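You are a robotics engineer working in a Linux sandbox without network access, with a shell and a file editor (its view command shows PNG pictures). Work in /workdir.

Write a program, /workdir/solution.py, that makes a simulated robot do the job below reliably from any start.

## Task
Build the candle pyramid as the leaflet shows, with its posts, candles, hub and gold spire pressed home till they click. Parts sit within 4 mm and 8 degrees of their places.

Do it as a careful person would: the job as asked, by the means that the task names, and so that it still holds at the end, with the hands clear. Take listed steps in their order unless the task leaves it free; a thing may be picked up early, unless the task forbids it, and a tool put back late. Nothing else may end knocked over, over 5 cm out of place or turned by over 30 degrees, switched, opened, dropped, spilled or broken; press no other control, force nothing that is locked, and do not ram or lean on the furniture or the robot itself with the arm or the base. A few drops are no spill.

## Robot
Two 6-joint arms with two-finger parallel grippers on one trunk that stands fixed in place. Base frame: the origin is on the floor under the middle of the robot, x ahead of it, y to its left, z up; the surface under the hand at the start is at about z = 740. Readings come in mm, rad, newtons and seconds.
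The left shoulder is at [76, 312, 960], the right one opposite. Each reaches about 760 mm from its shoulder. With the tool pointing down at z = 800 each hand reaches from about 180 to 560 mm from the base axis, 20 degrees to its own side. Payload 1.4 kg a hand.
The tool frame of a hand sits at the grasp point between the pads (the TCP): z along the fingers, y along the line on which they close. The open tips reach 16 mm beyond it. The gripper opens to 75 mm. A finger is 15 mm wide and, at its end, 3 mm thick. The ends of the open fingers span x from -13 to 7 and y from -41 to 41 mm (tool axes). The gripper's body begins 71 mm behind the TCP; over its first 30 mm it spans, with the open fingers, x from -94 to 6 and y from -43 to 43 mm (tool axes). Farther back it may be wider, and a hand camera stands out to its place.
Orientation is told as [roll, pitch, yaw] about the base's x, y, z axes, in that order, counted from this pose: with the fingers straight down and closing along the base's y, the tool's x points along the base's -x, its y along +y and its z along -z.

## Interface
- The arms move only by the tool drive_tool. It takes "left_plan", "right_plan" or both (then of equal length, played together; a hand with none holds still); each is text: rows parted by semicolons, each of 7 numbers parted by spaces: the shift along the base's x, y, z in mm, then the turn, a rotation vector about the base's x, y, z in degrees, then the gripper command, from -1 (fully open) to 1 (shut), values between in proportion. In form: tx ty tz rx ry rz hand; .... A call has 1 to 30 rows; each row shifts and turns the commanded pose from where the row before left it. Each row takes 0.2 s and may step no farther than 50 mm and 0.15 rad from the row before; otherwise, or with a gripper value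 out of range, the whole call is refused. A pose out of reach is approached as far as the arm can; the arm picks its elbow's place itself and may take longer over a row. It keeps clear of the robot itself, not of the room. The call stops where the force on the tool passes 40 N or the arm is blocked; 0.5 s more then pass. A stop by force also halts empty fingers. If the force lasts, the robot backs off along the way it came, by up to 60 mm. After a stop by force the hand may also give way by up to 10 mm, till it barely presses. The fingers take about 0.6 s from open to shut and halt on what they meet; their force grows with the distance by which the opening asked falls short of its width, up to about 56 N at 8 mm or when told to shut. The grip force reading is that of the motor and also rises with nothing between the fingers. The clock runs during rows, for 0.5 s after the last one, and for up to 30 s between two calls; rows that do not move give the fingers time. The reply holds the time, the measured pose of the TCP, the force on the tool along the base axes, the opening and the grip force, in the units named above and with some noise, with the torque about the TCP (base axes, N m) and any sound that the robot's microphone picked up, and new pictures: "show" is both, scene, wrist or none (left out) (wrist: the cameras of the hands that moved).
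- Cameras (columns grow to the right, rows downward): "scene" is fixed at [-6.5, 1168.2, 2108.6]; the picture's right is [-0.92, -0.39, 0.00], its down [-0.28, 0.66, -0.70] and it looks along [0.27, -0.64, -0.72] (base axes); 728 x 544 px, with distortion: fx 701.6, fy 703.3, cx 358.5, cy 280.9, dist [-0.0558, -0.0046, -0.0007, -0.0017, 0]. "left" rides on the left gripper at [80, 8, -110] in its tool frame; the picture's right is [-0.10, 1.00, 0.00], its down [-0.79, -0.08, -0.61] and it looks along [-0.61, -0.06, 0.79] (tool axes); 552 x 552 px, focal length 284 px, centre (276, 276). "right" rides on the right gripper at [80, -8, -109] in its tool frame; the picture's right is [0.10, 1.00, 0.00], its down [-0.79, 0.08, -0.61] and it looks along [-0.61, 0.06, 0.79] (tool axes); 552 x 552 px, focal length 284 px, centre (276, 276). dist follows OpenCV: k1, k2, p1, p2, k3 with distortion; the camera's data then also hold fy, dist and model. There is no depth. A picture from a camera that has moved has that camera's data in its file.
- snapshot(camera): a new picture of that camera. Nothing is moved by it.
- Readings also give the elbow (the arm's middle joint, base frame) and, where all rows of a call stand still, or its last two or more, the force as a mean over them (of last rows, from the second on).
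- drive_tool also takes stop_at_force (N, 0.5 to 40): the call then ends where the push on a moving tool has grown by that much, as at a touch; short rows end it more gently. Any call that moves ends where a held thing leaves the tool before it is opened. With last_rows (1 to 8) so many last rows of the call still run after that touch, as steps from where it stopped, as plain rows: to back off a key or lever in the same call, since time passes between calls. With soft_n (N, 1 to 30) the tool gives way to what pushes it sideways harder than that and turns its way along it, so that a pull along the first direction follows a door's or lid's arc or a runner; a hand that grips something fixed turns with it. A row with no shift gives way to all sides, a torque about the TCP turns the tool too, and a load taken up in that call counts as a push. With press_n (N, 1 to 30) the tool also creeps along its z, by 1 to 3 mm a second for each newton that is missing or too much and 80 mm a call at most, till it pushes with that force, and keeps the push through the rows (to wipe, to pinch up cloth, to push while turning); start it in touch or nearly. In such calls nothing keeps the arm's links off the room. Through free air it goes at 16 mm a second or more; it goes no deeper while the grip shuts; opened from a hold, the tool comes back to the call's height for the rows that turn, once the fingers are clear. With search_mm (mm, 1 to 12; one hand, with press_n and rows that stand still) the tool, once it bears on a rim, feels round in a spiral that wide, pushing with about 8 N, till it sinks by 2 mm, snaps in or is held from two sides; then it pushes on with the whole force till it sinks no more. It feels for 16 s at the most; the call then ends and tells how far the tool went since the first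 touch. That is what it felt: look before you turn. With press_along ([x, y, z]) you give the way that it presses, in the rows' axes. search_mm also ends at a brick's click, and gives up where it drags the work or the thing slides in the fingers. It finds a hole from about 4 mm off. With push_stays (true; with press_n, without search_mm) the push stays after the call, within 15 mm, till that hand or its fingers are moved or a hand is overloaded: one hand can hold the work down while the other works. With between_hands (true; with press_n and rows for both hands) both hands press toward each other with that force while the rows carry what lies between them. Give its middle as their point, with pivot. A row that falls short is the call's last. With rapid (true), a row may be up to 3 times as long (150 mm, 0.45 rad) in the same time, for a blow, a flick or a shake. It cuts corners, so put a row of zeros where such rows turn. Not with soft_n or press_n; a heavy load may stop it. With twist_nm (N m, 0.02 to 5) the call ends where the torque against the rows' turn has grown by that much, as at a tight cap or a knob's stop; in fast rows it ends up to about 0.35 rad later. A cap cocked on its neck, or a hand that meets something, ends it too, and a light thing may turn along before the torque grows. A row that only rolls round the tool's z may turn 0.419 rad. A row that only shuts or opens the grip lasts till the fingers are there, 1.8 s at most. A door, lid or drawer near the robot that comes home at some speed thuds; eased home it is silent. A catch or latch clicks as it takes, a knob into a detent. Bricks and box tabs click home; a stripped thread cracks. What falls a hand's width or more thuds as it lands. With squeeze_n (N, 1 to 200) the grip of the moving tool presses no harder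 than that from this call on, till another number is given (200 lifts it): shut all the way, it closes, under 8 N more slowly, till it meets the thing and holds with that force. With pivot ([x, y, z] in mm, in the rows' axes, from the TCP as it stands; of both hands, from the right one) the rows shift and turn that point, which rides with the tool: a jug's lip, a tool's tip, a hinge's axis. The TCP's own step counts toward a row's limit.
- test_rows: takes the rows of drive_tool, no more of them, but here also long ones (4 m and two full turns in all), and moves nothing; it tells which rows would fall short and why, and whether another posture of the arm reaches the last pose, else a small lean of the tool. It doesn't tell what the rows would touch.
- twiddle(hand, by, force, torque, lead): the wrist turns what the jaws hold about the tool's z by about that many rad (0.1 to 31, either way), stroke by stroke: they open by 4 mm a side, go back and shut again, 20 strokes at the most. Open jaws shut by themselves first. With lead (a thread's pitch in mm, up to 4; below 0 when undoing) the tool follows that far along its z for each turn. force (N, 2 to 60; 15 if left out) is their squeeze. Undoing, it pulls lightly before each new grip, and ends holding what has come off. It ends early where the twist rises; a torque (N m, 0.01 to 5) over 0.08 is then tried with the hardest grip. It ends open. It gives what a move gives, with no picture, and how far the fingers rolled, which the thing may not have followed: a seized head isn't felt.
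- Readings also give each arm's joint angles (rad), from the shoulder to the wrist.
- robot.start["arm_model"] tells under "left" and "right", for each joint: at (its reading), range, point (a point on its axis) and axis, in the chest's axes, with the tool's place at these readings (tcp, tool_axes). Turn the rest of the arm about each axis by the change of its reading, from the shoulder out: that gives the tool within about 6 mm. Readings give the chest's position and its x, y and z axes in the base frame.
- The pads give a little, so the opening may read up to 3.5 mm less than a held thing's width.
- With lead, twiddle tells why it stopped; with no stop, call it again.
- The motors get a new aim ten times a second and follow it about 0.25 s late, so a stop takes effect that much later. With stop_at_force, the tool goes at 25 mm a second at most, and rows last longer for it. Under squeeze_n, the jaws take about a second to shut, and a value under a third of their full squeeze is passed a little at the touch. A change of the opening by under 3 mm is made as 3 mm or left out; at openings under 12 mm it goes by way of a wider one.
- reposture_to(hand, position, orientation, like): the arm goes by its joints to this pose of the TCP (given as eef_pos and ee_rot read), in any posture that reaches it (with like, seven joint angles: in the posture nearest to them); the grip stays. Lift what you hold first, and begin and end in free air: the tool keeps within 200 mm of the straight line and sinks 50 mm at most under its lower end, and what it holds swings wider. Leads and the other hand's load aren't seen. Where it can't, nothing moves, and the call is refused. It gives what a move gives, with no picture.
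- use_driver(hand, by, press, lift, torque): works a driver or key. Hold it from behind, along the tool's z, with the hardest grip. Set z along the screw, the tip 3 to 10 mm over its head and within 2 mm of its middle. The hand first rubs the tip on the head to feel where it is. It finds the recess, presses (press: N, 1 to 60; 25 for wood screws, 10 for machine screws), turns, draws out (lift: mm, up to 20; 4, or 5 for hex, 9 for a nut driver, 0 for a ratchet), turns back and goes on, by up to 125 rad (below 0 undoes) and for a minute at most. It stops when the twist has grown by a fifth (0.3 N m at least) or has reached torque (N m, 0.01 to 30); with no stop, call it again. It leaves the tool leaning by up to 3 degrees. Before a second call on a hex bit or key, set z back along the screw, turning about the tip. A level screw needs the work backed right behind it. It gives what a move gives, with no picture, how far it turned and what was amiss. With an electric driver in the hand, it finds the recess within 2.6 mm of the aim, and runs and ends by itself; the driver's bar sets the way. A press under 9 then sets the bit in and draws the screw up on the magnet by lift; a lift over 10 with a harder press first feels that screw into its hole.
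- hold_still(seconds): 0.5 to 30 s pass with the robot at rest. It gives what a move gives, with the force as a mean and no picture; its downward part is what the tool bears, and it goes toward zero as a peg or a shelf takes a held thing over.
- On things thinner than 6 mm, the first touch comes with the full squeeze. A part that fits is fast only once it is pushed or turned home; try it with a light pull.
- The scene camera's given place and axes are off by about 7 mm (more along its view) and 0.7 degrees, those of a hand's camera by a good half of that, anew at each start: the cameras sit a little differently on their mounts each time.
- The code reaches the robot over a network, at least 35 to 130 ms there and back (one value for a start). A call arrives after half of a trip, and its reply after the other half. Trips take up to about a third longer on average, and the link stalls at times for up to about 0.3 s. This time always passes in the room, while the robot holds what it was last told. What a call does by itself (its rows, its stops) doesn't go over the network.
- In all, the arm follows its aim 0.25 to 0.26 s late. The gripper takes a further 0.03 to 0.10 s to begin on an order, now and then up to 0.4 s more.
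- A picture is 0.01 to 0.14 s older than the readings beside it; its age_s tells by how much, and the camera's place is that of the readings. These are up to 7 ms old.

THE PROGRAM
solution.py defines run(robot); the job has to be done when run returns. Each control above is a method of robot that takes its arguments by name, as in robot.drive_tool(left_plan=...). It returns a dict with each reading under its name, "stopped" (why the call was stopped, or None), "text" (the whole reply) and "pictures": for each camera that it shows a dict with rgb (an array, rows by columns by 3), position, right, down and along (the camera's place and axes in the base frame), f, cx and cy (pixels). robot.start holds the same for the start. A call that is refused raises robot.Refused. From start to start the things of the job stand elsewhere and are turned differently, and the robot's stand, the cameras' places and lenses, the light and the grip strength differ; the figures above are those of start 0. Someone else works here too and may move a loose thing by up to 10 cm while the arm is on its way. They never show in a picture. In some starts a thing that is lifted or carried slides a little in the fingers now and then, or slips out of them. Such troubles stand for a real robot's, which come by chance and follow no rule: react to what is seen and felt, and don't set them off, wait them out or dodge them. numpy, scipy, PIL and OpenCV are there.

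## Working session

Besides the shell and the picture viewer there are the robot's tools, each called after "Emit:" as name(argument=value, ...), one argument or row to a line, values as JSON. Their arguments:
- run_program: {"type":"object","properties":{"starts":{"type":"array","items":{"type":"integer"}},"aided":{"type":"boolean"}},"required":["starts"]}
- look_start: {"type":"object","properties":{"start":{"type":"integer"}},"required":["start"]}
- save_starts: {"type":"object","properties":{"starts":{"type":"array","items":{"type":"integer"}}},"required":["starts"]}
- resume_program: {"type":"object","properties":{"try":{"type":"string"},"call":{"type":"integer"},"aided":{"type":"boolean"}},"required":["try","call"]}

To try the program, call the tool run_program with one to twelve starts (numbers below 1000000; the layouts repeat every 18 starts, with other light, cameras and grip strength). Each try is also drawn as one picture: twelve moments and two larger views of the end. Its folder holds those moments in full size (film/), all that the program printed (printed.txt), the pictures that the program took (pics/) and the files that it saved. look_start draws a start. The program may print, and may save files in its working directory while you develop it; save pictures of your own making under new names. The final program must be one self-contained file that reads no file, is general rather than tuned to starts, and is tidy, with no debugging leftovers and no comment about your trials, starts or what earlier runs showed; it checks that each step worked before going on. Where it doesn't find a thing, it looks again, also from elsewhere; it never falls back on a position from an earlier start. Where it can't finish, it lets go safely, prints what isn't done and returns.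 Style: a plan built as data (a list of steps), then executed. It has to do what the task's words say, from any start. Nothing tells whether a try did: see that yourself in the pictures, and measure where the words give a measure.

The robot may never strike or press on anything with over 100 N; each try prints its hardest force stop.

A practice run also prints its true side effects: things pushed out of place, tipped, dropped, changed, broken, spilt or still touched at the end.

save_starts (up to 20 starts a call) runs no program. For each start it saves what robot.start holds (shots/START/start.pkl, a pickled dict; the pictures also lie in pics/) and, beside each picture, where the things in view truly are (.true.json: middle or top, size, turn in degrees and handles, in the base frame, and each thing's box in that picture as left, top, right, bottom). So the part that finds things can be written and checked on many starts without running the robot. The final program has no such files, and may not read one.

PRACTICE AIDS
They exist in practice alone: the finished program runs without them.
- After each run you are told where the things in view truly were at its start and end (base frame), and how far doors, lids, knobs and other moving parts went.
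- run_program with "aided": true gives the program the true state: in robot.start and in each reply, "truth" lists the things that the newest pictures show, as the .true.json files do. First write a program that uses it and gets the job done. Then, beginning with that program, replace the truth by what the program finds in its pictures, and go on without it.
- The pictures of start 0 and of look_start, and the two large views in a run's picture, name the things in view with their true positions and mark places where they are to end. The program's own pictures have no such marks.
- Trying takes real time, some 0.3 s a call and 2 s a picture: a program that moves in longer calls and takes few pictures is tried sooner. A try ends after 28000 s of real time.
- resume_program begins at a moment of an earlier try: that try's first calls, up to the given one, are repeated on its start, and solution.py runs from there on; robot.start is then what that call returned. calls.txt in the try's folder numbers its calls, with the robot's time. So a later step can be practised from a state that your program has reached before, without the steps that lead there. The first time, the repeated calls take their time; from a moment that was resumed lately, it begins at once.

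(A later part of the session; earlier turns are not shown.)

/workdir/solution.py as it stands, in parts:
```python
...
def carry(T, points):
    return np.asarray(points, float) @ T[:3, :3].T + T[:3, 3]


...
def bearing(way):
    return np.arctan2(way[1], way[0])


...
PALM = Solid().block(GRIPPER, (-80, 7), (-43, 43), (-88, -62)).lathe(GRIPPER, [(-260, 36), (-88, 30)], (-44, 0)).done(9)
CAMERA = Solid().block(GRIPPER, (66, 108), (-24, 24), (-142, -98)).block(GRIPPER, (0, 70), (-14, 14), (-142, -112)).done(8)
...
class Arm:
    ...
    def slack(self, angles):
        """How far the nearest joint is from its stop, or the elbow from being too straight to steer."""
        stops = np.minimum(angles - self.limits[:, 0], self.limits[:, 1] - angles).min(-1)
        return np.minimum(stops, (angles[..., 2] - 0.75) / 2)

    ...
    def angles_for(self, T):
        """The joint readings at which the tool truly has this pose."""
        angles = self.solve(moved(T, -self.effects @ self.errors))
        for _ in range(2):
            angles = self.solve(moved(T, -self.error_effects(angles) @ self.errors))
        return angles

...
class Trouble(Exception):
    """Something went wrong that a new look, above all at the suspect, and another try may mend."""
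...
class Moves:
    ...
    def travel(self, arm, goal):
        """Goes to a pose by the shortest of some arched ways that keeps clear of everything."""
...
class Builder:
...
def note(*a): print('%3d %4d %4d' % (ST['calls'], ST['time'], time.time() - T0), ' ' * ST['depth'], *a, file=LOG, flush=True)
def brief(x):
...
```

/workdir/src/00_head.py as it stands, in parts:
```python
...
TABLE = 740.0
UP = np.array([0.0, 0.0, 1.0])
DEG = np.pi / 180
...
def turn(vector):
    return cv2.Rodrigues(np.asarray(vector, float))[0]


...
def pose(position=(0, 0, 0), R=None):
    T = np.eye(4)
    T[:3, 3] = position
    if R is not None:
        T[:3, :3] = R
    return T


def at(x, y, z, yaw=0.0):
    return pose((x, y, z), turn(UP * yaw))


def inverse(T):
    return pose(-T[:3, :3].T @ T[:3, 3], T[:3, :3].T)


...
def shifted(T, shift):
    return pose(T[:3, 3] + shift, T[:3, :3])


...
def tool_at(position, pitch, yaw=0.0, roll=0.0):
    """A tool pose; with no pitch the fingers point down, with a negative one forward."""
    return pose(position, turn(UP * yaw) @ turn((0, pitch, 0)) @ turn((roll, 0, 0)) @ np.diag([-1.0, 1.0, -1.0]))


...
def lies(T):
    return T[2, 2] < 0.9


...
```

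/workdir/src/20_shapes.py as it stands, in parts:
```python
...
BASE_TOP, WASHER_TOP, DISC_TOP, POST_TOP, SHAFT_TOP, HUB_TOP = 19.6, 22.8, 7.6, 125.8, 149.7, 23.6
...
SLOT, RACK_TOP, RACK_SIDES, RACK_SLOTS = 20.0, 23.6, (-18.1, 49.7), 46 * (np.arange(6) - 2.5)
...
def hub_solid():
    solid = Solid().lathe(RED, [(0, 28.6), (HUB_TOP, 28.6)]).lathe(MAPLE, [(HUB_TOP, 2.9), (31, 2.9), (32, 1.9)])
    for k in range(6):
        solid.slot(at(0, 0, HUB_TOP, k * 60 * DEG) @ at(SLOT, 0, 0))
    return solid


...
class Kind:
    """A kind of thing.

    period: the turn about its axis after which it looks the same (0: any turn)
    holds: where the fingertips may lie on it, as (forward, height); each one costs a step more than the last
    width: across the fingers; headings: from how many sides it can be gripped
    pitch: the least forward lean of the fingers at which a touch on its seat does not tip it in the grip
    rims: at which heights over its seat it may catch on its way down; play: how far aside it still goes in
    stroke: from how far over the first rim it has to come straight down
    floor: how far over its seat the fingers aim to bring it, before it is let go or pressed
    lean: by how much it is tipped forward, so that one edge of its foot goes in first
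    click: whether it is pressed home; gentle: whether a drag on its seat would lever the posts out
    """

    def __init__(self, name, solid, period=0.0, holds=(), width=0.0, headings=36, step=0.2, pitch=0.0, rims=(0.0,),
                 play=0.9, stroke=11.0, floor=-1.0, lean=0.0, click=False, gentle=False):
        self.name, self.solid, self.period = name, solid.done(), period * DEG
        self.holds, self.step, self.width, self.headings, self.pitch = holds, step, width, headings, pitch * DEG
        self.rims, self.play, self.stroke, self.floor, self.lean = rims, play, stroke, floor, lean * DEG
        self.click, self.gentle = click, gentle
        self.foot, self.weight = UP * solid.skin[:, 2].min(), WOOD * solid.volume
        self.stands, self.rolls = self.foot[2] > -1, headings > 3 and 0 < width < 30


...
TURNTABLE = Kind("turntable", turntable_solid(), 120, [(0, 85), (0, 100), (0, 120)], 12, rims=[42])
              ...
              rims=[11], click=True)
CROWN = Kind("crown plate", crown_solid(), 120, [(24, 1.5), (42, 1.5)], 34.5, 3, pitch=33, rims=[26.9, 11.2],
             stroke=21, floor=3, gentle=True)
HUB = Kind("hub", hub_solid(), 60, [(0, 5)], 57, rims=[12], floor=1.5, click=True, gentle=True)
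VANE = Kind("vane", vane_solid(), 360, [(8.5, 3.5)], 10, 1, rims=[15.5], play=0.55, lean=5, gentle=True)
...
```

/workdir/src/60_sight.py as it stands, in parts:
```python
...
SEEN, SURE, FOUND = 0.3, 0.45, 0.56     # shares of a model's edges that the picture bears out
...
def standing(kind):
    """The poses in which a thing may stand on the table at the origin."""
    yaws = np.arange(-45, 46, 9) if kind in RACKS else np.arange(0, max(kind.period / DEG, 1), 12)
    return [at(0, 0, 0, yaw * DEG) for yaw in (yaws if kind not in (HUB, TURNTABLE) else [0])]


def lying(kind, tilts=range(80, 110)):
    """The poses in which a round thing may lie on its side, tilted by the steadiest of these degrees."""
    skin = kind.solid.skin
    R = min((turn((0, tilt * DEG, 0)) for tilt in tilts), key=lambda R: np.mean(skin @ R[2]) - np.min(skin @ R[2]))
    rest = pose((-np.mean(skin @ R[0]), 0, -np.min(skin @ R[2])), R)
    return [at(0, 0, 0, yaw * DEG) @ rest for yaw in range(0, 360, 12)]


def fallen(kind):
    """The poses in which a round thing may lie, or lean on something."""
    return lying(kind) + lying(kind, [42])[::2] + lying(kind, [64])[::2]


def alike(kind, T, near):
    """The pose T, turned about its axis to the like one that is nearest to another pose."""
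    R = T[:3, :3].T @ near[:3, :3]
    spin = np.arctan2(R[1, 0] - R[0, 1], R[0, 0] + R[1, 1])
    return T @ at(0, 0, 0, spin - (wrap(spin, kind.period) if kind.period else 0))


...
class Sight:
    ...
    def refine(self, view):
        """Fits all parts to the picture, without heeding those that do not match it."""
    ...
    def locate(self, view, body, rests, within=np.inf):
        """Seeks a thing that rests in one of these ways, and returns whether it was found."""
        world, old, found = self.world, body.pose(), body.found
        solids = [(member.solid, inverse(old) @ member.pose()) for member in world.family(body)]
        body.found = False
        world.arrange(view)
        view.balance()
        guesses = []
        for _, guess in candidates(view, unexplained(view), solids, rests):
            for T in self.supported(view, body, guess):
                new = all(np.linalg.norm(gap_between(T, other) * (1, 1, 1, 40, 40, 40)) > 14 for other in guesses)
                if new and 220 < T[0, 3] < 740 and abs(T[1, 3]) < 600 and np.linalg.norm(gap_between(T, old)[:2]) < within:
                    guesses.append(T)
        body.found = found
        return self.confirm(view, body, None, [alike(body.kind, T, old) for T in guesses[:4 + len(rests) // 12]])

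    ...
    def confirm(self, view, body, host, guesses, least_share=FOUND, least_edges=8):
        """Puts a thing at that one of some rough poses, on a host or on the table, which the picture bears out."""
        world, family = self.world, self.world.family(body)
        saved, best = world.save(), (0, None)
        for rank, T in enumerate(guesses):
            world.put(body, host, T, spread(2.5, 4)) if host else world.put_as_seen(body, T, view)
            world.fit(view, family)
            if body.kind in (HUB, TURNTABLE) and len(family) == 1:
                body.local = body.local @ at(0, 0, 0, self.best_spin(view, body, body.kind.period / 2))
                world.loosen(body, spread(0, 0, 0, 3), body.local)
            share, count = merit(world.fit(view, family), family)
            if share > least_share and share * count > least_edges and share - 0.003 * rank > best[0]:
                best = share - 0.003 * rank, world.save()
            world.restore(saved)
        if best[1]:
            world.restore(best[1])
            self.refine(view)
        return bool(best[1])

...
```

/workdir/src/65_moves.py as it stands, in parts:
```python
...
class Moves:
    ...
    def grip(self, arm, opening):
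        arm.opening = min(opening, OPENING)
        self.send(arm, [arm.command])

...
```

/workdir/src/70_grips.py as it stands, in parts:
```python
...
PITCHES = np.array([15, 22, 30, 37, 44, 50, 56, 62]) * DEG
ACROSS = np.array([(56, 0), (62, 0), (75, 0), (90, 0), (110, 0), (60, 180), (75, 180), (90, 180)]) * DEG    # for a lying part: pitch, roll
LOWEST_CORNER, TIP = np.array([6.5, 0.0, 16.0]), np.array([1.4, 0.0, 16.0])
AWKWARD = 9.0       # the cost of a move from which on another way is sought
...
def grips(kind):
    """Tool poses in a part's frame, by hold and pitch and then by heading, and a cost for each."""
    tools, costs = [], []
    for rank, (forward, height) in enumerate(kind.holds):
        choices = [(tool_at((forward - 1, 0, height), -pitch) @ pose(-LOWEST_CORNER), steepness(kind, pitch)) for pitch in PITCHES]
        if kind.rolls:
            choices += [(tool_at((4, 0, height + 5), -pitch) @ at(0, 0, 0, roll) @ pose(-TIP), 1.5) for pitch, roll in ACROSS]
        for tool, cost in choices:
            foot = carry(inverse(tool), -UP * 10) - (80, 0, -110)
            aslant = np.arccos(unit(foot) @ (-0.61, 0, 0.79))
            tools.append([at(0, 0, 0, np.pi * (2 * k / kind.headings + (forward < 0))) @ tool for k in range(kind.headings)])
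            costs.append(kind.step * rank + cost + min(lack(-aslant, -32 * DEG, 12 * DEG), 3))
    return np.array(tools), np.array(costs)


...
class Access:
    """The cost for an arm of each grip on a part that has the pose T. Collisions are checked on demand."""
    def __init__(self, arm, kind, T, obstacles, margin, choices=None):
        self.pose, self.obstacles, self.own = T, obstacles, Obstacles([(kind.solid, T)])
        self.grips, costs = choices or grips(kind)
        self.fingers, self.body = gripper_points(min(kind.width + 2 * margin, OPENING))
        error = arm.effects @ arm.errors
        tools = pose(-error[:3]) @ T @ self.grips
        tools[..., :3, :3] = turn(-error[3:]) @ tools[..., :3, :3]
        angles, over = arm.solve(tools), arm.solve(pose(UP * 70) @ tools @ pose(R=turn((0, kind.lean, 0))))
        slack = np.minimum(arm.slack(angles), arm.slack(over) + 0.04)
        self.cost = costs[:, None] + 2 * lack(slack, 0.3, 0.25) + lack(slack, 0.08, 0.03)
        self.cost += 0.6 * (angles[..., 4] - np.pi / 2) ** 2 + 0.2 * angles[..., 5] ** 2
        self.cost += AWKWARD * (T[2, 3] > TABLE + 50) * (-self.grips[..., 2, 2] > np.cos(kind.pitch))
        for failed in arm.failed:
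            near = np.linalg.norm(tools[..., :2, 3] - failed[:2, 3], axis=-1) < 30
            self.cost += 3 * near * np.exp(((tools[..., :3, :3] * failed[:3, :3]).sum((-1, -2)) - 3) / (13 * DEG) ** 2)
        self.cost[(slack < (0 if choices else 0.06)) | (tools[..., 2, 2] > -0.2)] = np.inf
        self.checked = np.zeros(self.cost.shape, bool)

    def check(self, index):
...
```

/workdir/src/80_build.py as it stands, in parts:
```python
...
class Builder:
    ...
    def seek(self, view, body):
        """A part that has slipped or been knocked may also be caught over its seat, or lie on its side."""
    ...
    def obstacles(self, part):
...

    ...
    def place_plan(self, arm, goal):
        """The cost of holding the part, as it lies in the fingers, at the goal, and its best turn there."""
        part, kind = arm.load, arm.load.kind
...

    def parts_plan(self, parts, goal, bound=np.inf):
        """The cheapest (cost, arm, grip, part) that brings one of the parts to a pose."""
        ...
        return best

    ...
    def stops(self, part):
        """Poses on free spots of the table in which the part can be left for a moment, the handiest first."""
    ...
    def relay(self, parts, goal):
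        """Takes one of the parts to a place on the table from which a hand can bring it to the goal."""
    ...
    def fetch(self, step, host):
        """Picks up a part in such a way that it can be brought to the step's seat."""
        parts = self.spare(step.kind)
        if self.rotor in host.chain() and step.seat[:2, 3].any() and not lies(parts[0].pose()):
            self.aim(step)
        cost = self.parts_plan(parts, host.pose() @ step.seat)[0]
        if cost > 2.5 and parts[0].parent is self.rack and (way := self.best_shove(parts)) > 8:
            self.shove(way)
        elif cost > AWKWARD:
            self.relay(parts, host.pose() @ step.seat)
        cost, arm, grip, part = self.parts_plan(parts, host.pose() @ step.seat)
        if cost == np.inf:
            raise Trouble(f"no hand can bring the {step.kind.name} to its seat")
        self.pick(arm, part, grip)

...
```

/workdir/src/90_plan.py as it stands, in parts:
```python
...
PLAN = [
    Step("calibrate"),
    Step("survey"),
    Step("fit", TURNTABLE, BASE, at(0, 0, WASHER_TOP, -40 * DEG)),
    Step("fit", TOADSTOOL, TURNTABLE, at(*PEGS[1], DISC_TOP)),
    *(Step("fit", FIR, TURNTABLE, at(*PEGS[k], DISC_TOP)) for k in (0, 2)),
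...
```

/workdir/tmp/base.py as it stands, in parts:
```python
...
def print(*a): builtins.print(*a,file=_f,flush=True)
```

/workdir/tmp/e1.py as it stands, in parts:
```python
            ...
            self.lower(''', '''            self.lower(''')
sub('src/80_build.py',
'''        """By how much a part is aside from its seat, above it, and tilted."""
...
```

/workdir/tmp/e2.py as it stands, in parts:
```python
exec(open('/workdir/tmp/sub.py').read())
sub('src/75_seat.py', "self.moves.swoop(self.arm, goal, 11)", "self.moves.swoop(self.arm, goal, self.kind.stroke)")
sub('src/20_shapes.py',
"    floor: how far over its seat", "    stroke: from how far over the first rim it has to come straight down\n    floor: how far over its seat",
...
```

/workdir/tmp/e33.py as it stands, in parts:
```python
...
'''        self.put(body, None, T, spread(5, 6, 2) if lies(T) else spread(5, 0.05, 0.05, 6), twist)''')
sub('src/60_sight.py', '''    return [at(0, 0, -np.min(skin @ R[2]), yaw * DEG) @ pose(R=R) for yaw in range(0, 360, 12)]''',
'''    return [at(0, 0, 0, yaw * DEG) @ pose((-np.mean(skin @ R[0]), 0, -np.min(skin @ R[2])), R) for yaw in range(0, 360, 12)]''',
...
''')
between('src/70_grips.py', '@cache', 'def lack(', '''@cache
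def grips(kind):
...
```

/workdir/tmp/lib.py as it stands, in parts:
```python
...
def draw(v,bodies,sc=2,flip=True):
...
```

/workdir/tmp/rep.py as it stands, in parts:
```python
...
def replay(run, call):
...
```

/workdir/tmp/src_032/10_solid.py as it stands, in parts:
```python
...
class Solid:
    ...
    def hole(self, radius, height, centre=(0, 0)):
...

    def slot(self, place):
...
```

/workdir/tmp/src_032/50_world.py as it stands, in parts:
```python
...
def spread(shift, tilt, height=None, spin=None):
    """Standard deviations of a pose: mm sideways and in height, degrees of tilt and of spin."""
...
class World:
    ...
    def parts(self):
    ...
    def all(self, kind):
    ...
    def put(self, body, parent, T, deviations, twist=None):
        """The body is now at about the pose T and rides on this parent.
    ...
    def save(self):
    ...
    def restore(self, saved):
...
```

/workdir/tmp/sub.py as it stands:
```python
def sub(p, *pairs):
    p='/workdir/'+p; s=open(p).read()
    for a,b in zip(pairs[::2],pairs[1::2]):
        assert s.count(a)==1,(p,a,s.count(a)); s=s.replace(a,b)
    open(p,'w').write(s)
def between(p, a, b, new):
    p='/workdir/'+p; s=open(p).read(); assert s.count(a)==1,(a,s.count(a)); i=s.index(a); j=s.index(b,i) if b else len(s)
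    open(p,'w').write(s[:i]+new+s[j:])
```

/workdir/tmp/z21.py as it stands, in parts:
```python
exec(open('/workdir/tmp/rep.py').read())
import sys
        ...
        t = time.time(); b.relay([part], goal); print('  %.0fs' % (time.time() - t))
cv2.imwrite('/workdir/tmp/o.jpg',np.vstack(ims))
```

```bash
cd /workdir; rm -rf src_bak_034; cp -r src src_bak_034; cat > tmp/e3.py <<'EOF'
exec(open('/workdir/tmp/sub.py').read())
sub('src/20_shapes.py',
'''    for k in range(6):
        solid.slot(at(0, 0, HUB_TOP, k * 60 * DEG) @ at(SLOT, 0, 0))
    return solid
''', '''    for k in range(6):
        solid.slot(at(0, 0, HUB_TOP, k * 60 * DEG) @ at(SLOT, 0, 0))
    return solid.hole(4.0, 0.05)
''',
"    pitch: the least forward lean of the fingers at which a touch on its seat does not tip it in the grip",
"    pitches: between which forward leans of the fingers a push on its seat does not tip it in the grip",
"step=0.2, pitch=0.0, rims", "step=0.2, pitches=(0, 180), rims",
"self.holds, self.step, self.width, self.headings, self.pitch = holds, step, width, headings, pitch * DEG",
"self.holds, self.step, self.width, self.headings, self.pitches = holds, step, width, headings, np.radians(pitches)",
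"headings > 3 and 0 < width < 30", "headings > 3 and width > 0",
"3, pitch=33, rims", "3, pitches=(33, 180), rims",
"[(0, 5)], 57, rims", "[(0, 5)], 57, pitches=(0, 53), rims")
sub('src/70_grips.py',
'''ACROSS = np.array([(56, 0), (62, 0), (75, 0), (90, 0), (110, 0), (60, 180), (75, 180), (90, 180)]) * DEG    # for a lying part: pitch, roll
''', '''ACROSS = np.array([(56, 0), (62, 0), (75, 0), (90, 0), (110, 0), (122, 0), (134, 0),
                   (60, 180), (75, 180), (90, 180), (120, 180)]) * DEG      # for a part that has fallen over: pitch, roll
''',
'''            choices += [(tool_at((4, 0, height + 5), -pitch) @ at(0, 0, 0, roll) @ pose(-TIP), 1.5) for pitch, roll in ACROSS]''',
'''            tip = pose(UP * max(4.5, kind.width / 6) - TIP)
            choices += [(tool_at(UP * (height + 7), -pitch) @ at(0, 0, 0, roll) @ tip, 1.5) for pitch, roll in ACROSS]''',
'''        self.cost += AWKWARD * (T[2, 3] > TABLE + 50) * (-self.grips[..., 2, 2] > np.cos(kind.pitch))
''', '''        pitch = np.arccos(-self.grips[..., 2, 2].clip(-1, 1))
        self.cost += AWKWARD * (T[2, 3] > TABLE + 70) * (pitch != pitch.clip(*kind.pitches))
''')
sub('src/60_sight.py',
'''    """The poses in which a round thing may lie, or lean on something."""
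    return lying(kind) + lying(kind, [42])[::2] + lying(kind, [64])[::2]''',
'''    """The poses in which a round thing may lie, lean on something or, if it is squat, be upside down."""
    return lying(kind) + lying(kind, [42])[::2] + lying(kind, range(150, 180) if kind is HUB else [64])[::2]''')
sub('src/80_build.py',
'''        cost = self.parts_plan(parts, host.pose() @ step.seat)[0]
        if cost > 2.5''', '''        if parts[0].pose()[2, 2] < -0.6:
            self.relay(parts, self.stops(parts[0])[0])      # what is upside down goes on its side first
        cost = self.parts_plan(parts, host.pose() @ step.seat)[0]
        if cost > 2.5''')
EOF
python3 tmp/e3.py; cat mk.sh tmp/ck.py; ./mk.sh 99 "MAX_TROUBLES=24; MAX_CALLS=1200; FORCE_DROPS=False"
cat > tmp/z22.py <<'EOF'
exec(open('/workdir/tmp/rep.py').read())
import sys
run=sys.argv[1]; ims=[]
for call in map(int,sys.argv[2:]):
    b, w, arm, v = replay(run, call); w.popped = 0; b.watcher = None
    for a in b.arms: a.failed=[]; a.load=None
    part = w.all(HUB)[0]; part.found = False; part.parent=None; part.stock=(None,None)
    b.step = [s for s in PLAN if s.kind is HUB][0]; t = time.time(); b.sight.refine(v)
    res=[]
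    for name, rests in (('stand', standing(HUB)), ('fallen', fallen(HUB))):
        s = w.save(); ok = b.sight.locate(v, part, rests); res.append((name, ok, part.pose()[:3,3].round(), part.pose()[:3,2].round(2), np.round(b.sight.quality.get(part,(0,0)),2)) if ok else (name, ok)); w.restore(s)
    t = time.time(); b.seek(v, part)
    print(call, *res[0], '|', *res[1], '| =>', part.found, part.pose()[2, 2].round(2), '%.0fs' % (time.time() - t))
    if part.found: ims.append(draw(v, [part], 2)[400:])
if ims: cv2.imwrite('/workdir/tmp/o.jpg',np.vstack(ims[:3]))
EOF
tmp/lg.sh 034_start421 421 800 100 | grep -E "look|TROUBLE|True" | head -70 | awk '{printf "%s | ", $0} END {print ""}' | cut -c1-3000
```

```text
#!/bin/bash
# mk.sh N [extra] : development build that does N steps
cd /workdir; cat src/*.py tmp/dev.py > solution.py; echo "STEPS = ${1:-99}" >> solution.py; echo "$2" >> solution.py; python -m py_compile solution.py; rm -rf __pycache__
exec(open('/workdir/tmp/lib.py').read()); exec(open('/workdir/src/90_plan.py').read())
_d = open('/workdir/tmp/dev.py').read(); exec(_d[_d.index('class Pack('):_d.index('def key(')])
def load(f):
    u = Unpack(open(f, 'rb')); u.robot = None; return u.load()[0]
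421 TROUBLE the right arm stopped short | 426 look right base 0.76/160 | 428 look right base 0.77/168 | 430 look right base 0.72/72 | 432 look right base 0.58/137 | 434 look right base 0.82/39 | 436 look right base 0.83/124 vane 0.20/35 | 438 look right base 0.81/100 | 440 look right base 0.80/130 | 442 look right base 0.78/171 | 444 look right base 0.74/148 | 446 look right base 0.80/151 | 448 look right | 450 look right | 453 look left base 0.85/154 | 455 look left base 0.79/95 | 458 look right base 0.83/120 vane 0.33/46 | 460 look right base 0.80/142 | 462 look right vane 0.36/36 | 465 look left base 0.85/120 | 468 look right base 0.81/65 | 470 look right | 473 look left base 0.84/136 | 475 look left base 0.82/150 | 478 look right base 0.82/71 | 481 look left base 0.86/115 | 483 look left base 0.86/102 | 485 look left base 0.82/73 | 487 look left base 0.84/118 | 489 look left base 0.83/119 | 491 look left base 0.86/95 | 493 look left base 0.85/75 | 495 look left | 497 look left | 499 look left | 501 look left base 0.87/33 | 503 look left | 505 look left base 0.83/55 | 505 TROUBLE the hub is not to be seen | 510 look right base 0.76/177 | 512 look right base 0.68/77 | 514 look right base 0.58/136 | 516 look right base 0.78/40 | 518 look right base 0.84/127 vane 0.22/36 | 520 look right base 0.81/96 | 522 look right base 0.81/130 | 524 look right base 0.79/173 | 526 look right base 0.74/151 | 528 look right base 0.81/152 | 530 look right | 532 look right | 535 look left base 0.85/156 | 535 confirm hub None 1 True <441.3 -378.7 740.0 p0 h15> ((0.7773597475825509), 19) | 538 TROUBLE the hub does not show where it should | 538 look right hub 0.09/128 vane 0.19/63 | 542 look right base 0.81/73 vane 0.45/44 hub 0.10/91 | 544 look right | 546 look right vane 0.43/35 | 548 look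 right base 0.81/67 | 550 look right base 0.78/166 | 552 look right | 554 look right base 0.80/119 | 556 look right base 0.83/66 | 558 look right base 0.70/82 | 560 look right base 0.82/138 vane 0.20/36 | 562 look right base 0.86/14 | 564 look right base 0.84/86 | 566 look right base 0.81/101 | 568 look right base 0.66/131 | 570 look right base 0.82/160 | 
```

```bash
cd /workdir; sed -i 's/TABLE + 70) \* (pitch/TABLE + 50) * (pitch/' src/70_grips.py; time python3 tmp/z22.py 034_start421 426 428 436 438 440 442 444 446 458 460 462 538 2>&1 | tail -15 & (cd /workdir; python3 tmp/z22.py 034_start423 408 422 410 2>&1 | tail; python3 tmp/z22.py 033_start405 470 2>&1 | tail -3); wait
```

```text
408 stand True [ 543. -227.  740.] [ 0. -0.  1.] [  0.8 109. ] | fallen True [ 540. -227.  770.] [-0.06  0.02 -1.  ] [ 0.89 66.  ] | => True -1.0 7s
422 stand True [ 541. -228.  740.] [ 0. -0.  1.] [  0.82 121.  ] | fallen True [ 537. -229.  770.] [-0.04  0.02 -1.  ] [ 0.87 68.  ] | => True -1.0 9s
410 stand True [ 543. -228.  740.] [0. 0. 1.] [  0.86 164.  ] | fallen True [ 542. -230.  765.] [-0. -0. -1.] [ 0.83 89.  ] | => True -1.0 11s
470 stand True [ 539. -293.  740.] [ 0. -0.  1.] [  0.83 111.  ] | fallen True [ 537. -293.  771.] [-0.05  0.01 -1.  ] [ 0.86 64.  ] | => True -1.0 8s
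426 stand False | fallen True [ 449. -364.  768.] [-0.92  0.4  -0.01] [ 0.92 18.  ] | => True -0.01 6s
428 stand False | fallen True [ 427. -355.  768.] [ 0.91 -0.4  -0.01] [ 0.89 62.  ] | => True -0.01 8s
436 stand False | fallen True [ 426. -354.  768.] [ 0.92 -0.4  -0.  ] [ 0.85 62.  ] | => True -0.01 7s
438 stand False | fallen False | => False 1.0 3s
440 stand False | fallen True [ 434. -359.  759.] [ 0.91 -0.41  0.03] [ 0.86 36.  ] | => True 0.03 11s
442 stand False | fallen False | => False 1.0 8s
444 stand False | fallen False | => False 1.0 6s
446 stand False | fallen False | => False 1.0 9s
458 stand False | fallen True [ 436. -356.  759.] [ 0.91 -0.41  0.04] [ 0.84 34.  ] | => True 0.04 10s
460 stand False | fallen False | => False 1.0 7s
462 stand False | fallen True [ 425. -355.  768.] [ 0.92 -0.4  -0.01] [ 0.85 45.  ] | => True -0.01 7s
538 stand False | fallen False | => False 1.0 4s
real	2m58.781s
user	3m5.540s
sys	0m0.177s
```

```bash
cd /workdir; python3 tmp/z22.py 034_start421 428 436 2>&1 | tail -3
```

```text
428 stand False | fallen True [ 427. -355.  768.] [ 0.91 -0.4  -0.01] [ 0.89 62.  ] | => True -0.01 7s
436 stand False | fallen True [ 426. -354.  768.] [ 0.92 -0.4  -0.  ] [ 0.85 62.  ] | => True -0.01 5s
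```

View /workdir/tmp/o.jpg

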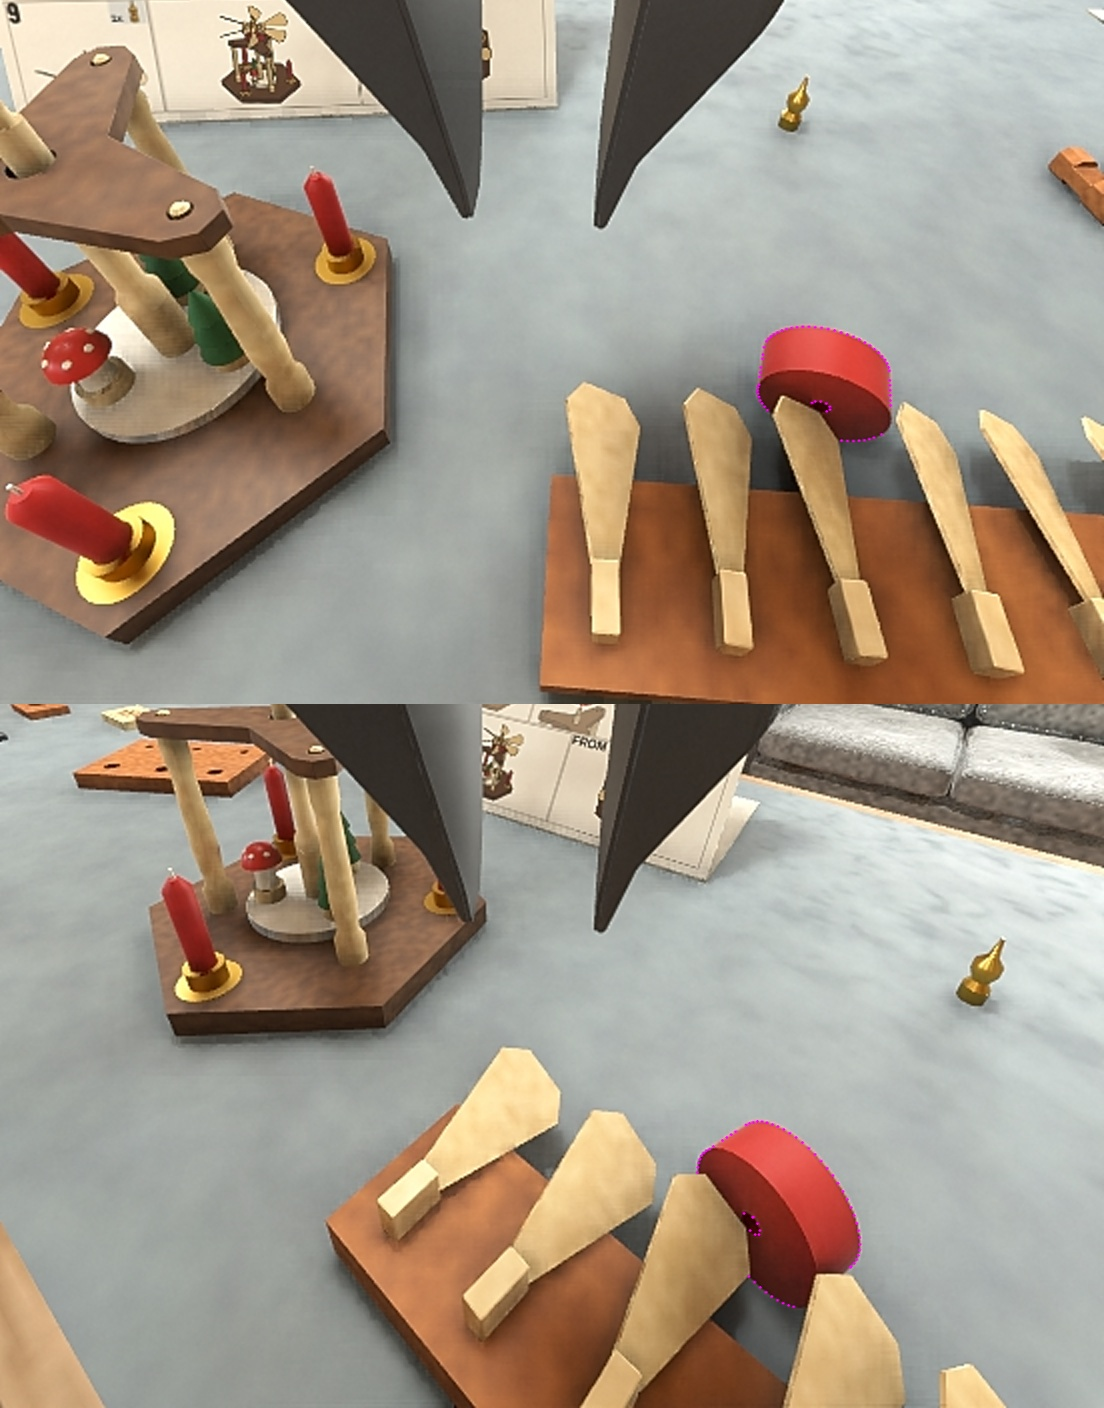

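```bash
cd /workdir; cat > tmp/e4.py <<'EOF'
exec(open('/workdir/tmp/sub.py').read())
sub('src/60_sight.py',
'''            if share > least_share and share * count > least_edges and share - 0.003 * rank > best[0]:
                best = share - 0.003 * rank, world.save()''',
'''            proof = (share - SEEN - 0.003 * rank) * np.sqrt(count)
            if share > least_share and share * count > least_edges and proof > best[0]:
                best = proof, world.save()''')
EOF
python3 tmp/e4.py
cat > tmp/z23.py <<'EOF'
exec(open('/workdir/tmp/rep.py').read())
b, w, arm, v = replay('034_start421', 436); w.popped = 0; b.watcher = None
for a in b.arms: a.failed=[]; a.load=None
part = w.all(HUB)[0]; b.step = [s for s in PLAN if s.kind is HUB][0]
goal = w.all(TURNTABLE)[0].pose() @ b.step.seat
print(b.arms[0].limits)
def pick(arm, part, grip): print('   pick', arm.name, 'tool z', (part.pose() @ grip)[:3, 2], 'a', np.degrees(np.arccos(-grip[2,2])).round()); arm.load=part; part.parent=arm; part.local=inverse(grip)
def set_down(arm, T):
    c, spin = b.place_plan(arm, T); T = T @ spin; print('   stop', T[:3, 2:].T.ravel(), 'cost %.1f' % c, 'tool z', (T @ inverse(part.local))[:3,2]); arm.load=None; w.put(part, None, T, spread(1,1))
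b.pick, b.set_down = pick, set_down
side, over = lying(HUB), lying(HUB, range(150, 180))
import sys
cases = [shifted(T, (520, -290, TABLE)) for T in (side[::4] if sys.argv[1] == 's' else over[::8])] + ([at(427,-355,768.6,-23*DEG) @ pose(R=turn((0,90*DEG,0)))] if sys.argv[1]=='s' else [])
for T in cases:
    w.put(part, None, T, spread(1, 1)); t = time.time(); print('case', T[:3, 2:].T.ravel())
    try: b.fetch(b.step, w.all(TURNTABLE)[0])
    except Trouble as e: print('  ', e)
    for a in b.arms: a.load=None
    print('   %.0fs' % (time.time() - t))
EOF
(python3 tmp/z23.py s > tmp/o1.txt 2>&1 &  python3 tmp/z23.py o > tmp/o2.txt 2>&1; python3 tmp/z22.py 034_start423 408 422 410 >> tmp/o2.txt 2>&1; wait); cat tmp/o1.txt tmp/o2.txt
```

```text
[[-2.58  3.02]
 [-1.54  2.06]
 [ 0.03  3.05]
 [-1.54  1.54]
 [ 0.03  3.11]
 [-2.06  2.06]]
case [   1.      0.      0.    508.   -290.    768.39]
   pick right tool z [ 0.34  0.32 -0.88] a 110.0
   stop [  0.81   0.59   0.   280.29  52.95 768.39] cost 0.1 tool z [ 0.09  0.46 -0.88]
   pick left tool z [-0.58 -0.42 -0.69] a 44.0
   1s
case [   0.67    0.74    0.    511.97 -298.92  768.39]
   pick right tool z [ 0.47  0.04 -0.88] a 110.0
   stop [  0.31   0.95   0.   326.29 128.59 768.39] cost 0.1 tool z [ 0.41  0.23 -0.88]
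   pick left tool z [-0.22 -0.68 -0.69] a 44.0
   2s
case [  -0.1     0.99    0.    521.25 -301.93  768.39]
   pick right tool z [ 0.07 -0.64 -0.77] a 50.0
   0s
case [  -0.81    0.59    0.    529.71 -297.05  768.39]
   pick right tool z [ 0.4  -0.29 -0.87] a 60.0
   stop [ -0.31  -0.95   0.   333.71 151.41 768.39] cost 0.0 tool z [ 0.15  0.48 -0.87]
   pick left tool z [ 0.22  0.68 -0.69] a 44.0
   1s
case [  -0.98   -0.21    0.    531.74 -287.51  768.39]
   pick right tool z [ 0.52 -0.04 -0.85] a 60.0
   stop [ -0.31  -0.95   0.   333.71 151.41 768.39] cost 0.0 tool z [ 0.3   0.43 -0.85]
   pick left tool z [ 0.22  0.68 -0.69] a 44.0
   1s
case [  -0.5    -0.87    0.    526.   -279.61  768.39]
   pick right tool z [ 0.26  0.68 -0.68] a 44.0
   0s
case [   0.31   -0.95    0.    516.29 -278.59  768.39]
   pick right tool z [ 0.05  0.69 -0.72] a 50.0
   0s
case [   0.91   -0.41    0.    509.04 -285.12  768.39]
   pick right tool z [ 0.44  0.15 -0.88] a 110.0
   stop [  0.81   0.59   0.   280.29  52.95 768.39] cost 0.1 tool z [ 0.09  0.46 -0.88]
   pick left tool z [-0.58 -0.42 -0.69] a 44.0
   1s
case [   0.92   -0.39    0.    427.   -355.    768.6 ]
   pick right tool z [ 0.13 -0.57 -0.81] a 110.0
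   stop [  0.31   0.95   0.   326.29 128.59 768.39] cost 0.2 tool z [ 0.55  0.18 -0.81]
   pick left tool z [-0.22 -0.68 -0.69] a 44.0
   3s
[[-2.58  3.02]
 [-1.54  2.06]
 [ 0.03  3.05]
 [-1.54  1.54]
 [ 0.03  3.11]
 [-2.06  2.06]]
case [   0.02    0.     -1.    519.53 -290.    771.04]
   no hand can bring the hub to its seat
   57s
case [  -0.      0.02   -1.    520.05 -290.47  771.04]
   no hand can bring the hub to its seat
   57s
case [  -0.02   -0.     -1.    520.46 -289.9   771.04]
   no hand can bring the hub to its seat
   59s
case [   0.01   -0.02   -1.    519.85 -289.55  771.04]
   no hand can bring the hub to its seat
   59s
408 stand True [ 543. -227.  740.] [ 0. -0.  1.] [  0.8 109. ] | fallen True [ 540. -227.  771.] [-0.06  0.02 -1.  ] [ 0.88 66.  ] | => True -1.0 6s
422 stand True [ 541. -228.  740.] [ 0. -0.  1.] [  0.82 121.  ] | fallen True [ 537. -228.  770.] [-0.03  0.   -1.  ] [ 0.86 72.  ] | => True -1.0 8s
410 stand True [ 543. -228.  740.] [0. 0. 1.] [  0.86 164.  ] | fallen True [ 542. -230.  765.] [-0. -0. -1.] [ 0.83 89.  ] | => True -1.0 9s
```

```bash
cd /workdir; sed -i 's/lying(kind, range(150, 180) if kind is HUB else \[64\])\[::2\]/lying(kind, [164 if kind is HUB else 64])[::2]/' src/60_sight.py; sed -i 's/range(150, 180)/[164]/' tmp/z23.py
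cat > tmp/z24.py <<'EOF'
exec(open('/workdir/tmp/rep.py').read())
b, w, arm, v = replay('034_start421', 436); w.popped = 0; b.watcher = None
for a in b.arms: a.failed=[]; a.load=None
part = w.all(HUB)[0]; obs = b.obstacles(part); arm = b.arms[1]
names = [(round(p/DEG),0) for p in PITCHES] + [(round(p/DEG), round(r/DEG)) for p, r in ACROSS]; print(names)
for label, Ts, spot in (('over', lying(HUB, [164])[::5], (520,-290)), ('side', lying(HUB)[::3], (330, 130))):
  for T in Ts:
    T = shifted(T, (*spot, TABLE)); A = Access(arm, HUB, T, obs, 4)
    for i in np.ndindex(A.cost.shape):
        if A.cost[i] < 12: A.check(i)
    print(label, T[:3, 2].round(1), ' '.join('%4.1f' % c if c < 12 else '   .' for c in A.cost.min(1)))
EOF
python3 tmp/z24.py & python3 tmp/z22.py 034_start423 408 422 410 > tmp/o2.txt; wait; cat tmp/o2.txt
```

```text
[(15, 0), (22, 0), (30, 0), (37, 0), (44, 0), (50, 0), (56, 0), (62, 0), (56, 0), (62, 0), (75, 0), (90, 0), (110, 0), (122, 0), (134, 0), (60, 180), (75, 180), (90, 180), (120, 180)]
over [ 0.3  0.  -1. ]    .    .    .    .    .    .    .    .    .    .    .    .    .    .    .    .    .    .    .
over [ 0.1  0.2 -1. ]    .    .    .    .    .    .    .    .    .    .    .    .    .    .  2.5    .    .    .    .
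over [-0.1  0.2 -1. ]    .    .    .    .    .    .    .    .    .    .    .    .    .    .  2.2    .    .    .  2.5
over [-0.3  0.  -1. ]    .    .    .    .    .    .    .    .    .    .    .    .    .    .    .    .    .    .    .
over [-0.1 -0.2 -1. ]    .    .    .    .    .    .    .    .    .    .    .    .    .  4.4  2.4    .    .    .  2.3
over [ 0.1 -0.2 -1. ]    .    .    .    .    .    .    .    .    .    .    .    .    .    .  2.3    .    .    .  4.1
side [1. 0. 0.]    .    .    .    .    .    .    .    .    .    .    .  1.8  1.7  2.5    .    .    .    .  3.9
side [0.8 0.6 0. ]    .    .    .    .    .    .    .    .    .    .    .    .  1.5  1.5  1.5    .    .    .    .
side [0.3 1.  0. ]    .    .    .    .    .    .    .    .    .    .    .    .  1.5  1.5  1.5    .    .    .    .
side [-0.3  1.   0. ]    .    .    .    .    .    .    .    .    .    .    .  2.0  1.7  1.7    .    .    .    .    .
side [-0.8  0.6  0. ]    .    .    .    .    .    .    . 10.4    .  3.1  1.9  1.9    .    .    .  2.4  2.1  2.0    .
side [-1.  0.  0.]    .    .    .    .    .    .    .  9.8    .  3.4  3.6    .    .    .    .  2.1  1.7  1.8    .
side [-0.8 -0.6  0. ]    .    .    .    .    .    .    .    .    .    .    .    .    .    .    .  1.5  1.6    .    .
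side [-0.3 -1.   0. ]    .    .    .    .    .    .    .    .    .    .    .    .    .    .    .  1.5  1.7    .    .
side [ 0.3 -1.   0. ]    .    .    .    .    .    .    .    .    .    .    .    .    .    .    .  1.7  1.6  2.0    .
side [ 0.8 -0.6  0. ]    .    .    .    .    .    .    .    .    .    .  2.4  2.0  2.2  2.5  3.8    .    .  1.9  4.2
408 stand True [ 543. -227.  740.] [ 0. -0.  1.] [  0.8 109. ] | fallen True [ 541. -227.  770.] [-0.06  0.02 -1.  ] [ 0.89 66.  ] | => True -1.0 6s
422 stand True [ 541. -228.  740.] [ 0. -0.  1.] [  0.82 121.  ] | fallen True [ 538. -228.  770.] [-0.03  0.01 -1.  ] [ 0.88 67.  ] | => True -1.0 7s
410 stand True [ 543. -228.  740.] [0. 0. 1.] [  0.86 164.  ] | fallen True [ 542. -230.  765.] [-0. -0. -1.] [ 0.83 86.  ] | => True 1.0 9s
```

```bash
cd /workdir; cat > tmp/e5.py <<'EOF'
exec(open('/workdir/tmp/sub.py').read())
sub('src/60_sight.py',
'''        body.found = found
        return self.confirm(view, body, None, [alike(body.kind, T, old) for T in guesses[:4 + len(rests) // 12]])''',
'''        body.found, count = found, 4 + len(rests) // 12
        guesses = guesses[:count] + [T for T in guesses[count:] if body.kind.rolls and not lies(T)][:1]
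        return self.confirm(view, body, None, [alike(body.kind, T, old) for T in guesses])''')
sub('src/80_build.py', '''        if parts[0].pose()[2, 2] < -0.6:
            self.relay(parts, self.stops(parts[0])[0])      # what is upside down goes on its side first
''', '')
EOF
python3 tmp/e5.py; sed -i 's/over\[::8\]/over[::4]/' tmp/z23.py; python3 tmp/z23.py o > tmp/o1.txt 2>&1 & python3 tmp/z22.py 034_start423 408 422 410 > tmp/o2.txt;  python3 tmp/z22.py 033_start405 470 >> tmp/o2.txt; python3 tmp/z22.py 034_start421 428 436 440 >> tmp/o2.txt; wait; cat tmp/o1.txt tmp/o2.txt
```

```text
[[-2.58  3.02]
 [-1.54  2.06]
 [ 0.03  3.05]
 [-1.54  1.54]
 [ 0.03  3.11]
 [-2.06  2.06]]
case [   0.28    0.     -0.96  516.44 -290.    770.51]
   no hand can bring the hub to its seat
   11s
case [   0.18    0.2    -0.96  517.62 -292.65  770.51]
   pick right tool z [ 0.12 -0.56 -0.82] a 134.0
   stop [  0.31   0.95   0.   326.29 128.59 768.39] cost 0.2 tool z [-0.02  0.74 -0.68]
   pick left tool z [-0.22 -0.68 -0.69] a 44.0
   3s
case [  -0.03    0.27   -0.96  520.37 -293.54  770.51]
   pick right tool z [ 0.18 -0.47 -0.86] a 134.0
   stop [  0.31   0.95   0.   326.29 128.59 768.39] cost 0.0 tool z [ 0.33  0.62 -0.71]
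   pick left tool z [-0.22 -0.68 -0.69] a 44.0
   2s
case [  -0.22    0.16   -0.96  522.88 -292.09  770.51]
   pick right tool z [ 0.   -0.57 -0.82] a 134.0
   stop [  0.31   0.95   0.   366.29 128.59 768.39] cost 0.0 tool z [ 0.45  0.58 -0.68]
   pick left tool z [-0.22 -0.68 -0.69] a 44.0
   3s
case [  -0.27   -0.06   -0.96  523.48 -289.26  770.51]
   pick right tool z [ 0.13  0.59 -0.8 ] a 134.0
   stop [  0.31   0.95   0.   326.29 168.59 768.39] cost 0.1 tool z [ 0.1   0.7  -0.71]
   pick left tool z [-0.22 -0.68 -0.69] a 44.0
   3s
case [  -0.14   -0.24   -0.96  521.78 -286.92  770.51]
   pick right tool z [ 0.02  0.52 -0.85] a 134.0
   stop [  0.31   0.95   0.   326.29 128.59 768.39] cost 0.0 tool z [ 0.45  0.58 -0.68]
   pick left tool z [-0.22 -0.68 -0.69] a 44.0
   2s
case [   0.09   -0.26   -0.96  518.9  -286.61  770.51]
   pick right tool z [ 0.09  0.51 -0.85] a 134.0
   stop [  0.31   0.95   0.   326.29 128.59 768.39] cost 0.2 tool z [-0.02  0.74 -0.68]
   pick left tool z [-0.22 -0.68 -0.69] a 44.0
   2s
case [   0.25   -0.11   -0.96  516.75 -288.55  770.51]
   pick right tool z [-0.01  0.61 -0.8 ] a 134.0
   stop [  0.31   0.95   0.   326.29 168.59 768.39] cost 0.0 tool z [ 0.33  0.62 -0.71]
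   pick left tool z [-0.22 -0.68 -0.69] a 44.0
   3s
408 stand True [ 543. -227.  740.] [ 0. -0.  1.] [  0.8 109. ] | fallen True [ 541. -227.  770.] [-0.06  0.02 -1.  ] [ 0.89 66.  ] | => True 1.0 8s
422 stand True [ 541. -228.  740.] [ 0. -0.  1.] [  0.82 121.  ] | fallen True [ 538. -228.  770.] [-0.03  0.01 -1.  ] [ 0.88 67.  ] | => True 1.0 7s
410 stand True [ 543. -228.  740.] [0. 0. 1.] [  0.86 164.  ] | fallen True [ 542. -230.  765.] [-0. -0. -1.] [ 0.83 86.  ] | => True 1.0 9s
470 stand True [ 539. -293.  740.] [ 0. -0.  1.] [  0.83 111.  ] | fallen True [ 537. -293.  770.] [-0.05  0.02 -1.  ] [ 0.86 68.  ] | => True 1.0 7s
428 stand False | fallen True [ 427. -355.  768.] [ 0.91 -0.4  -0.01] [ 0.89 62.  ] | => True -0.01 8s
436 stand False | fallen True [ 426. -354.  768.] [ 0.92 -0.4  -0.  ] [ 0.85 61.  ] | => True -0.01 5s
440 stand False | fallen True [ 435. -359.  759.] [ 0.91 -0.41  0.02] [ 0.85 37.  ] | => True 0.03 10s
```

```bash
cd /workdir; cat > tmp/hubtest.py <<'EOF'
MAX_TROUBLES=10; MAX_CALLS=330; FORCE_DROPS=False
PLAN[:] = PLAN[:3] + [s for s in PLAN if s.kind is HUB]
_pick = Builder.pick
def pick(self, arm, part, grip):
    _pick(self, arm, part, grip)
    if part.kind is HUB and not ST.get('dropped'):
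        ST['dropped'] = True; rng = ST['rng']
        spot = next(T[:3, 3] for T in self.stops(part) if T[0, 3] > 440 and T[1, 3] < -120)
        tools = [tool_at(spot + UP * 75, -p * DEG, bearing(spot[:2] - arm.foot) + y * DEG) @ at(0, 0, 0, r * DEG) for p in (50, 65, 75) for y in (-30, 0, 30) for r in (-140, -120, -100, 100, 120, 140)]
        tools = [T for T in tools if arm.slack(arm.angles_for(T)) > 0.03 and carry(T, PALM.skin)[:, 2].min() > TABLE + 12 and carry(T, CAMERA.skin)[:, 2].min() > TABLE + 12]
        tools.sort(key=lambda T: (T @ part.local)[2, 2]); T = tools[rng.integers(0, max(1, len(tools) // 3))]
        self.moves.travel(arm, T); note('dropped at', brief(part.pose()), part.pose()[2, 2]); self.moves.grip(arm, 75); self.moves.grip(arm, 0.0); raise Trouble('forced drop')
Builder.pick = pick
EOF
./mk.sh 99 "$(cat tmp/hubtest.py)"; tail -3 solution.py
```

```text
        tools.sort(key=lambda T: (T @ part.local)[2, 2]); T = tools[rng.integers(0, max(1, len(tools) // 3))]
        self.moves.travel(arm, T); note('dropped at', brief(part.pose()), part.pose()[2, 2]); self.moves.grip(arm, 75); self.moves.grip(arm, 0.0); raise Trouble('forced drop')
Builder.pick = pick
```

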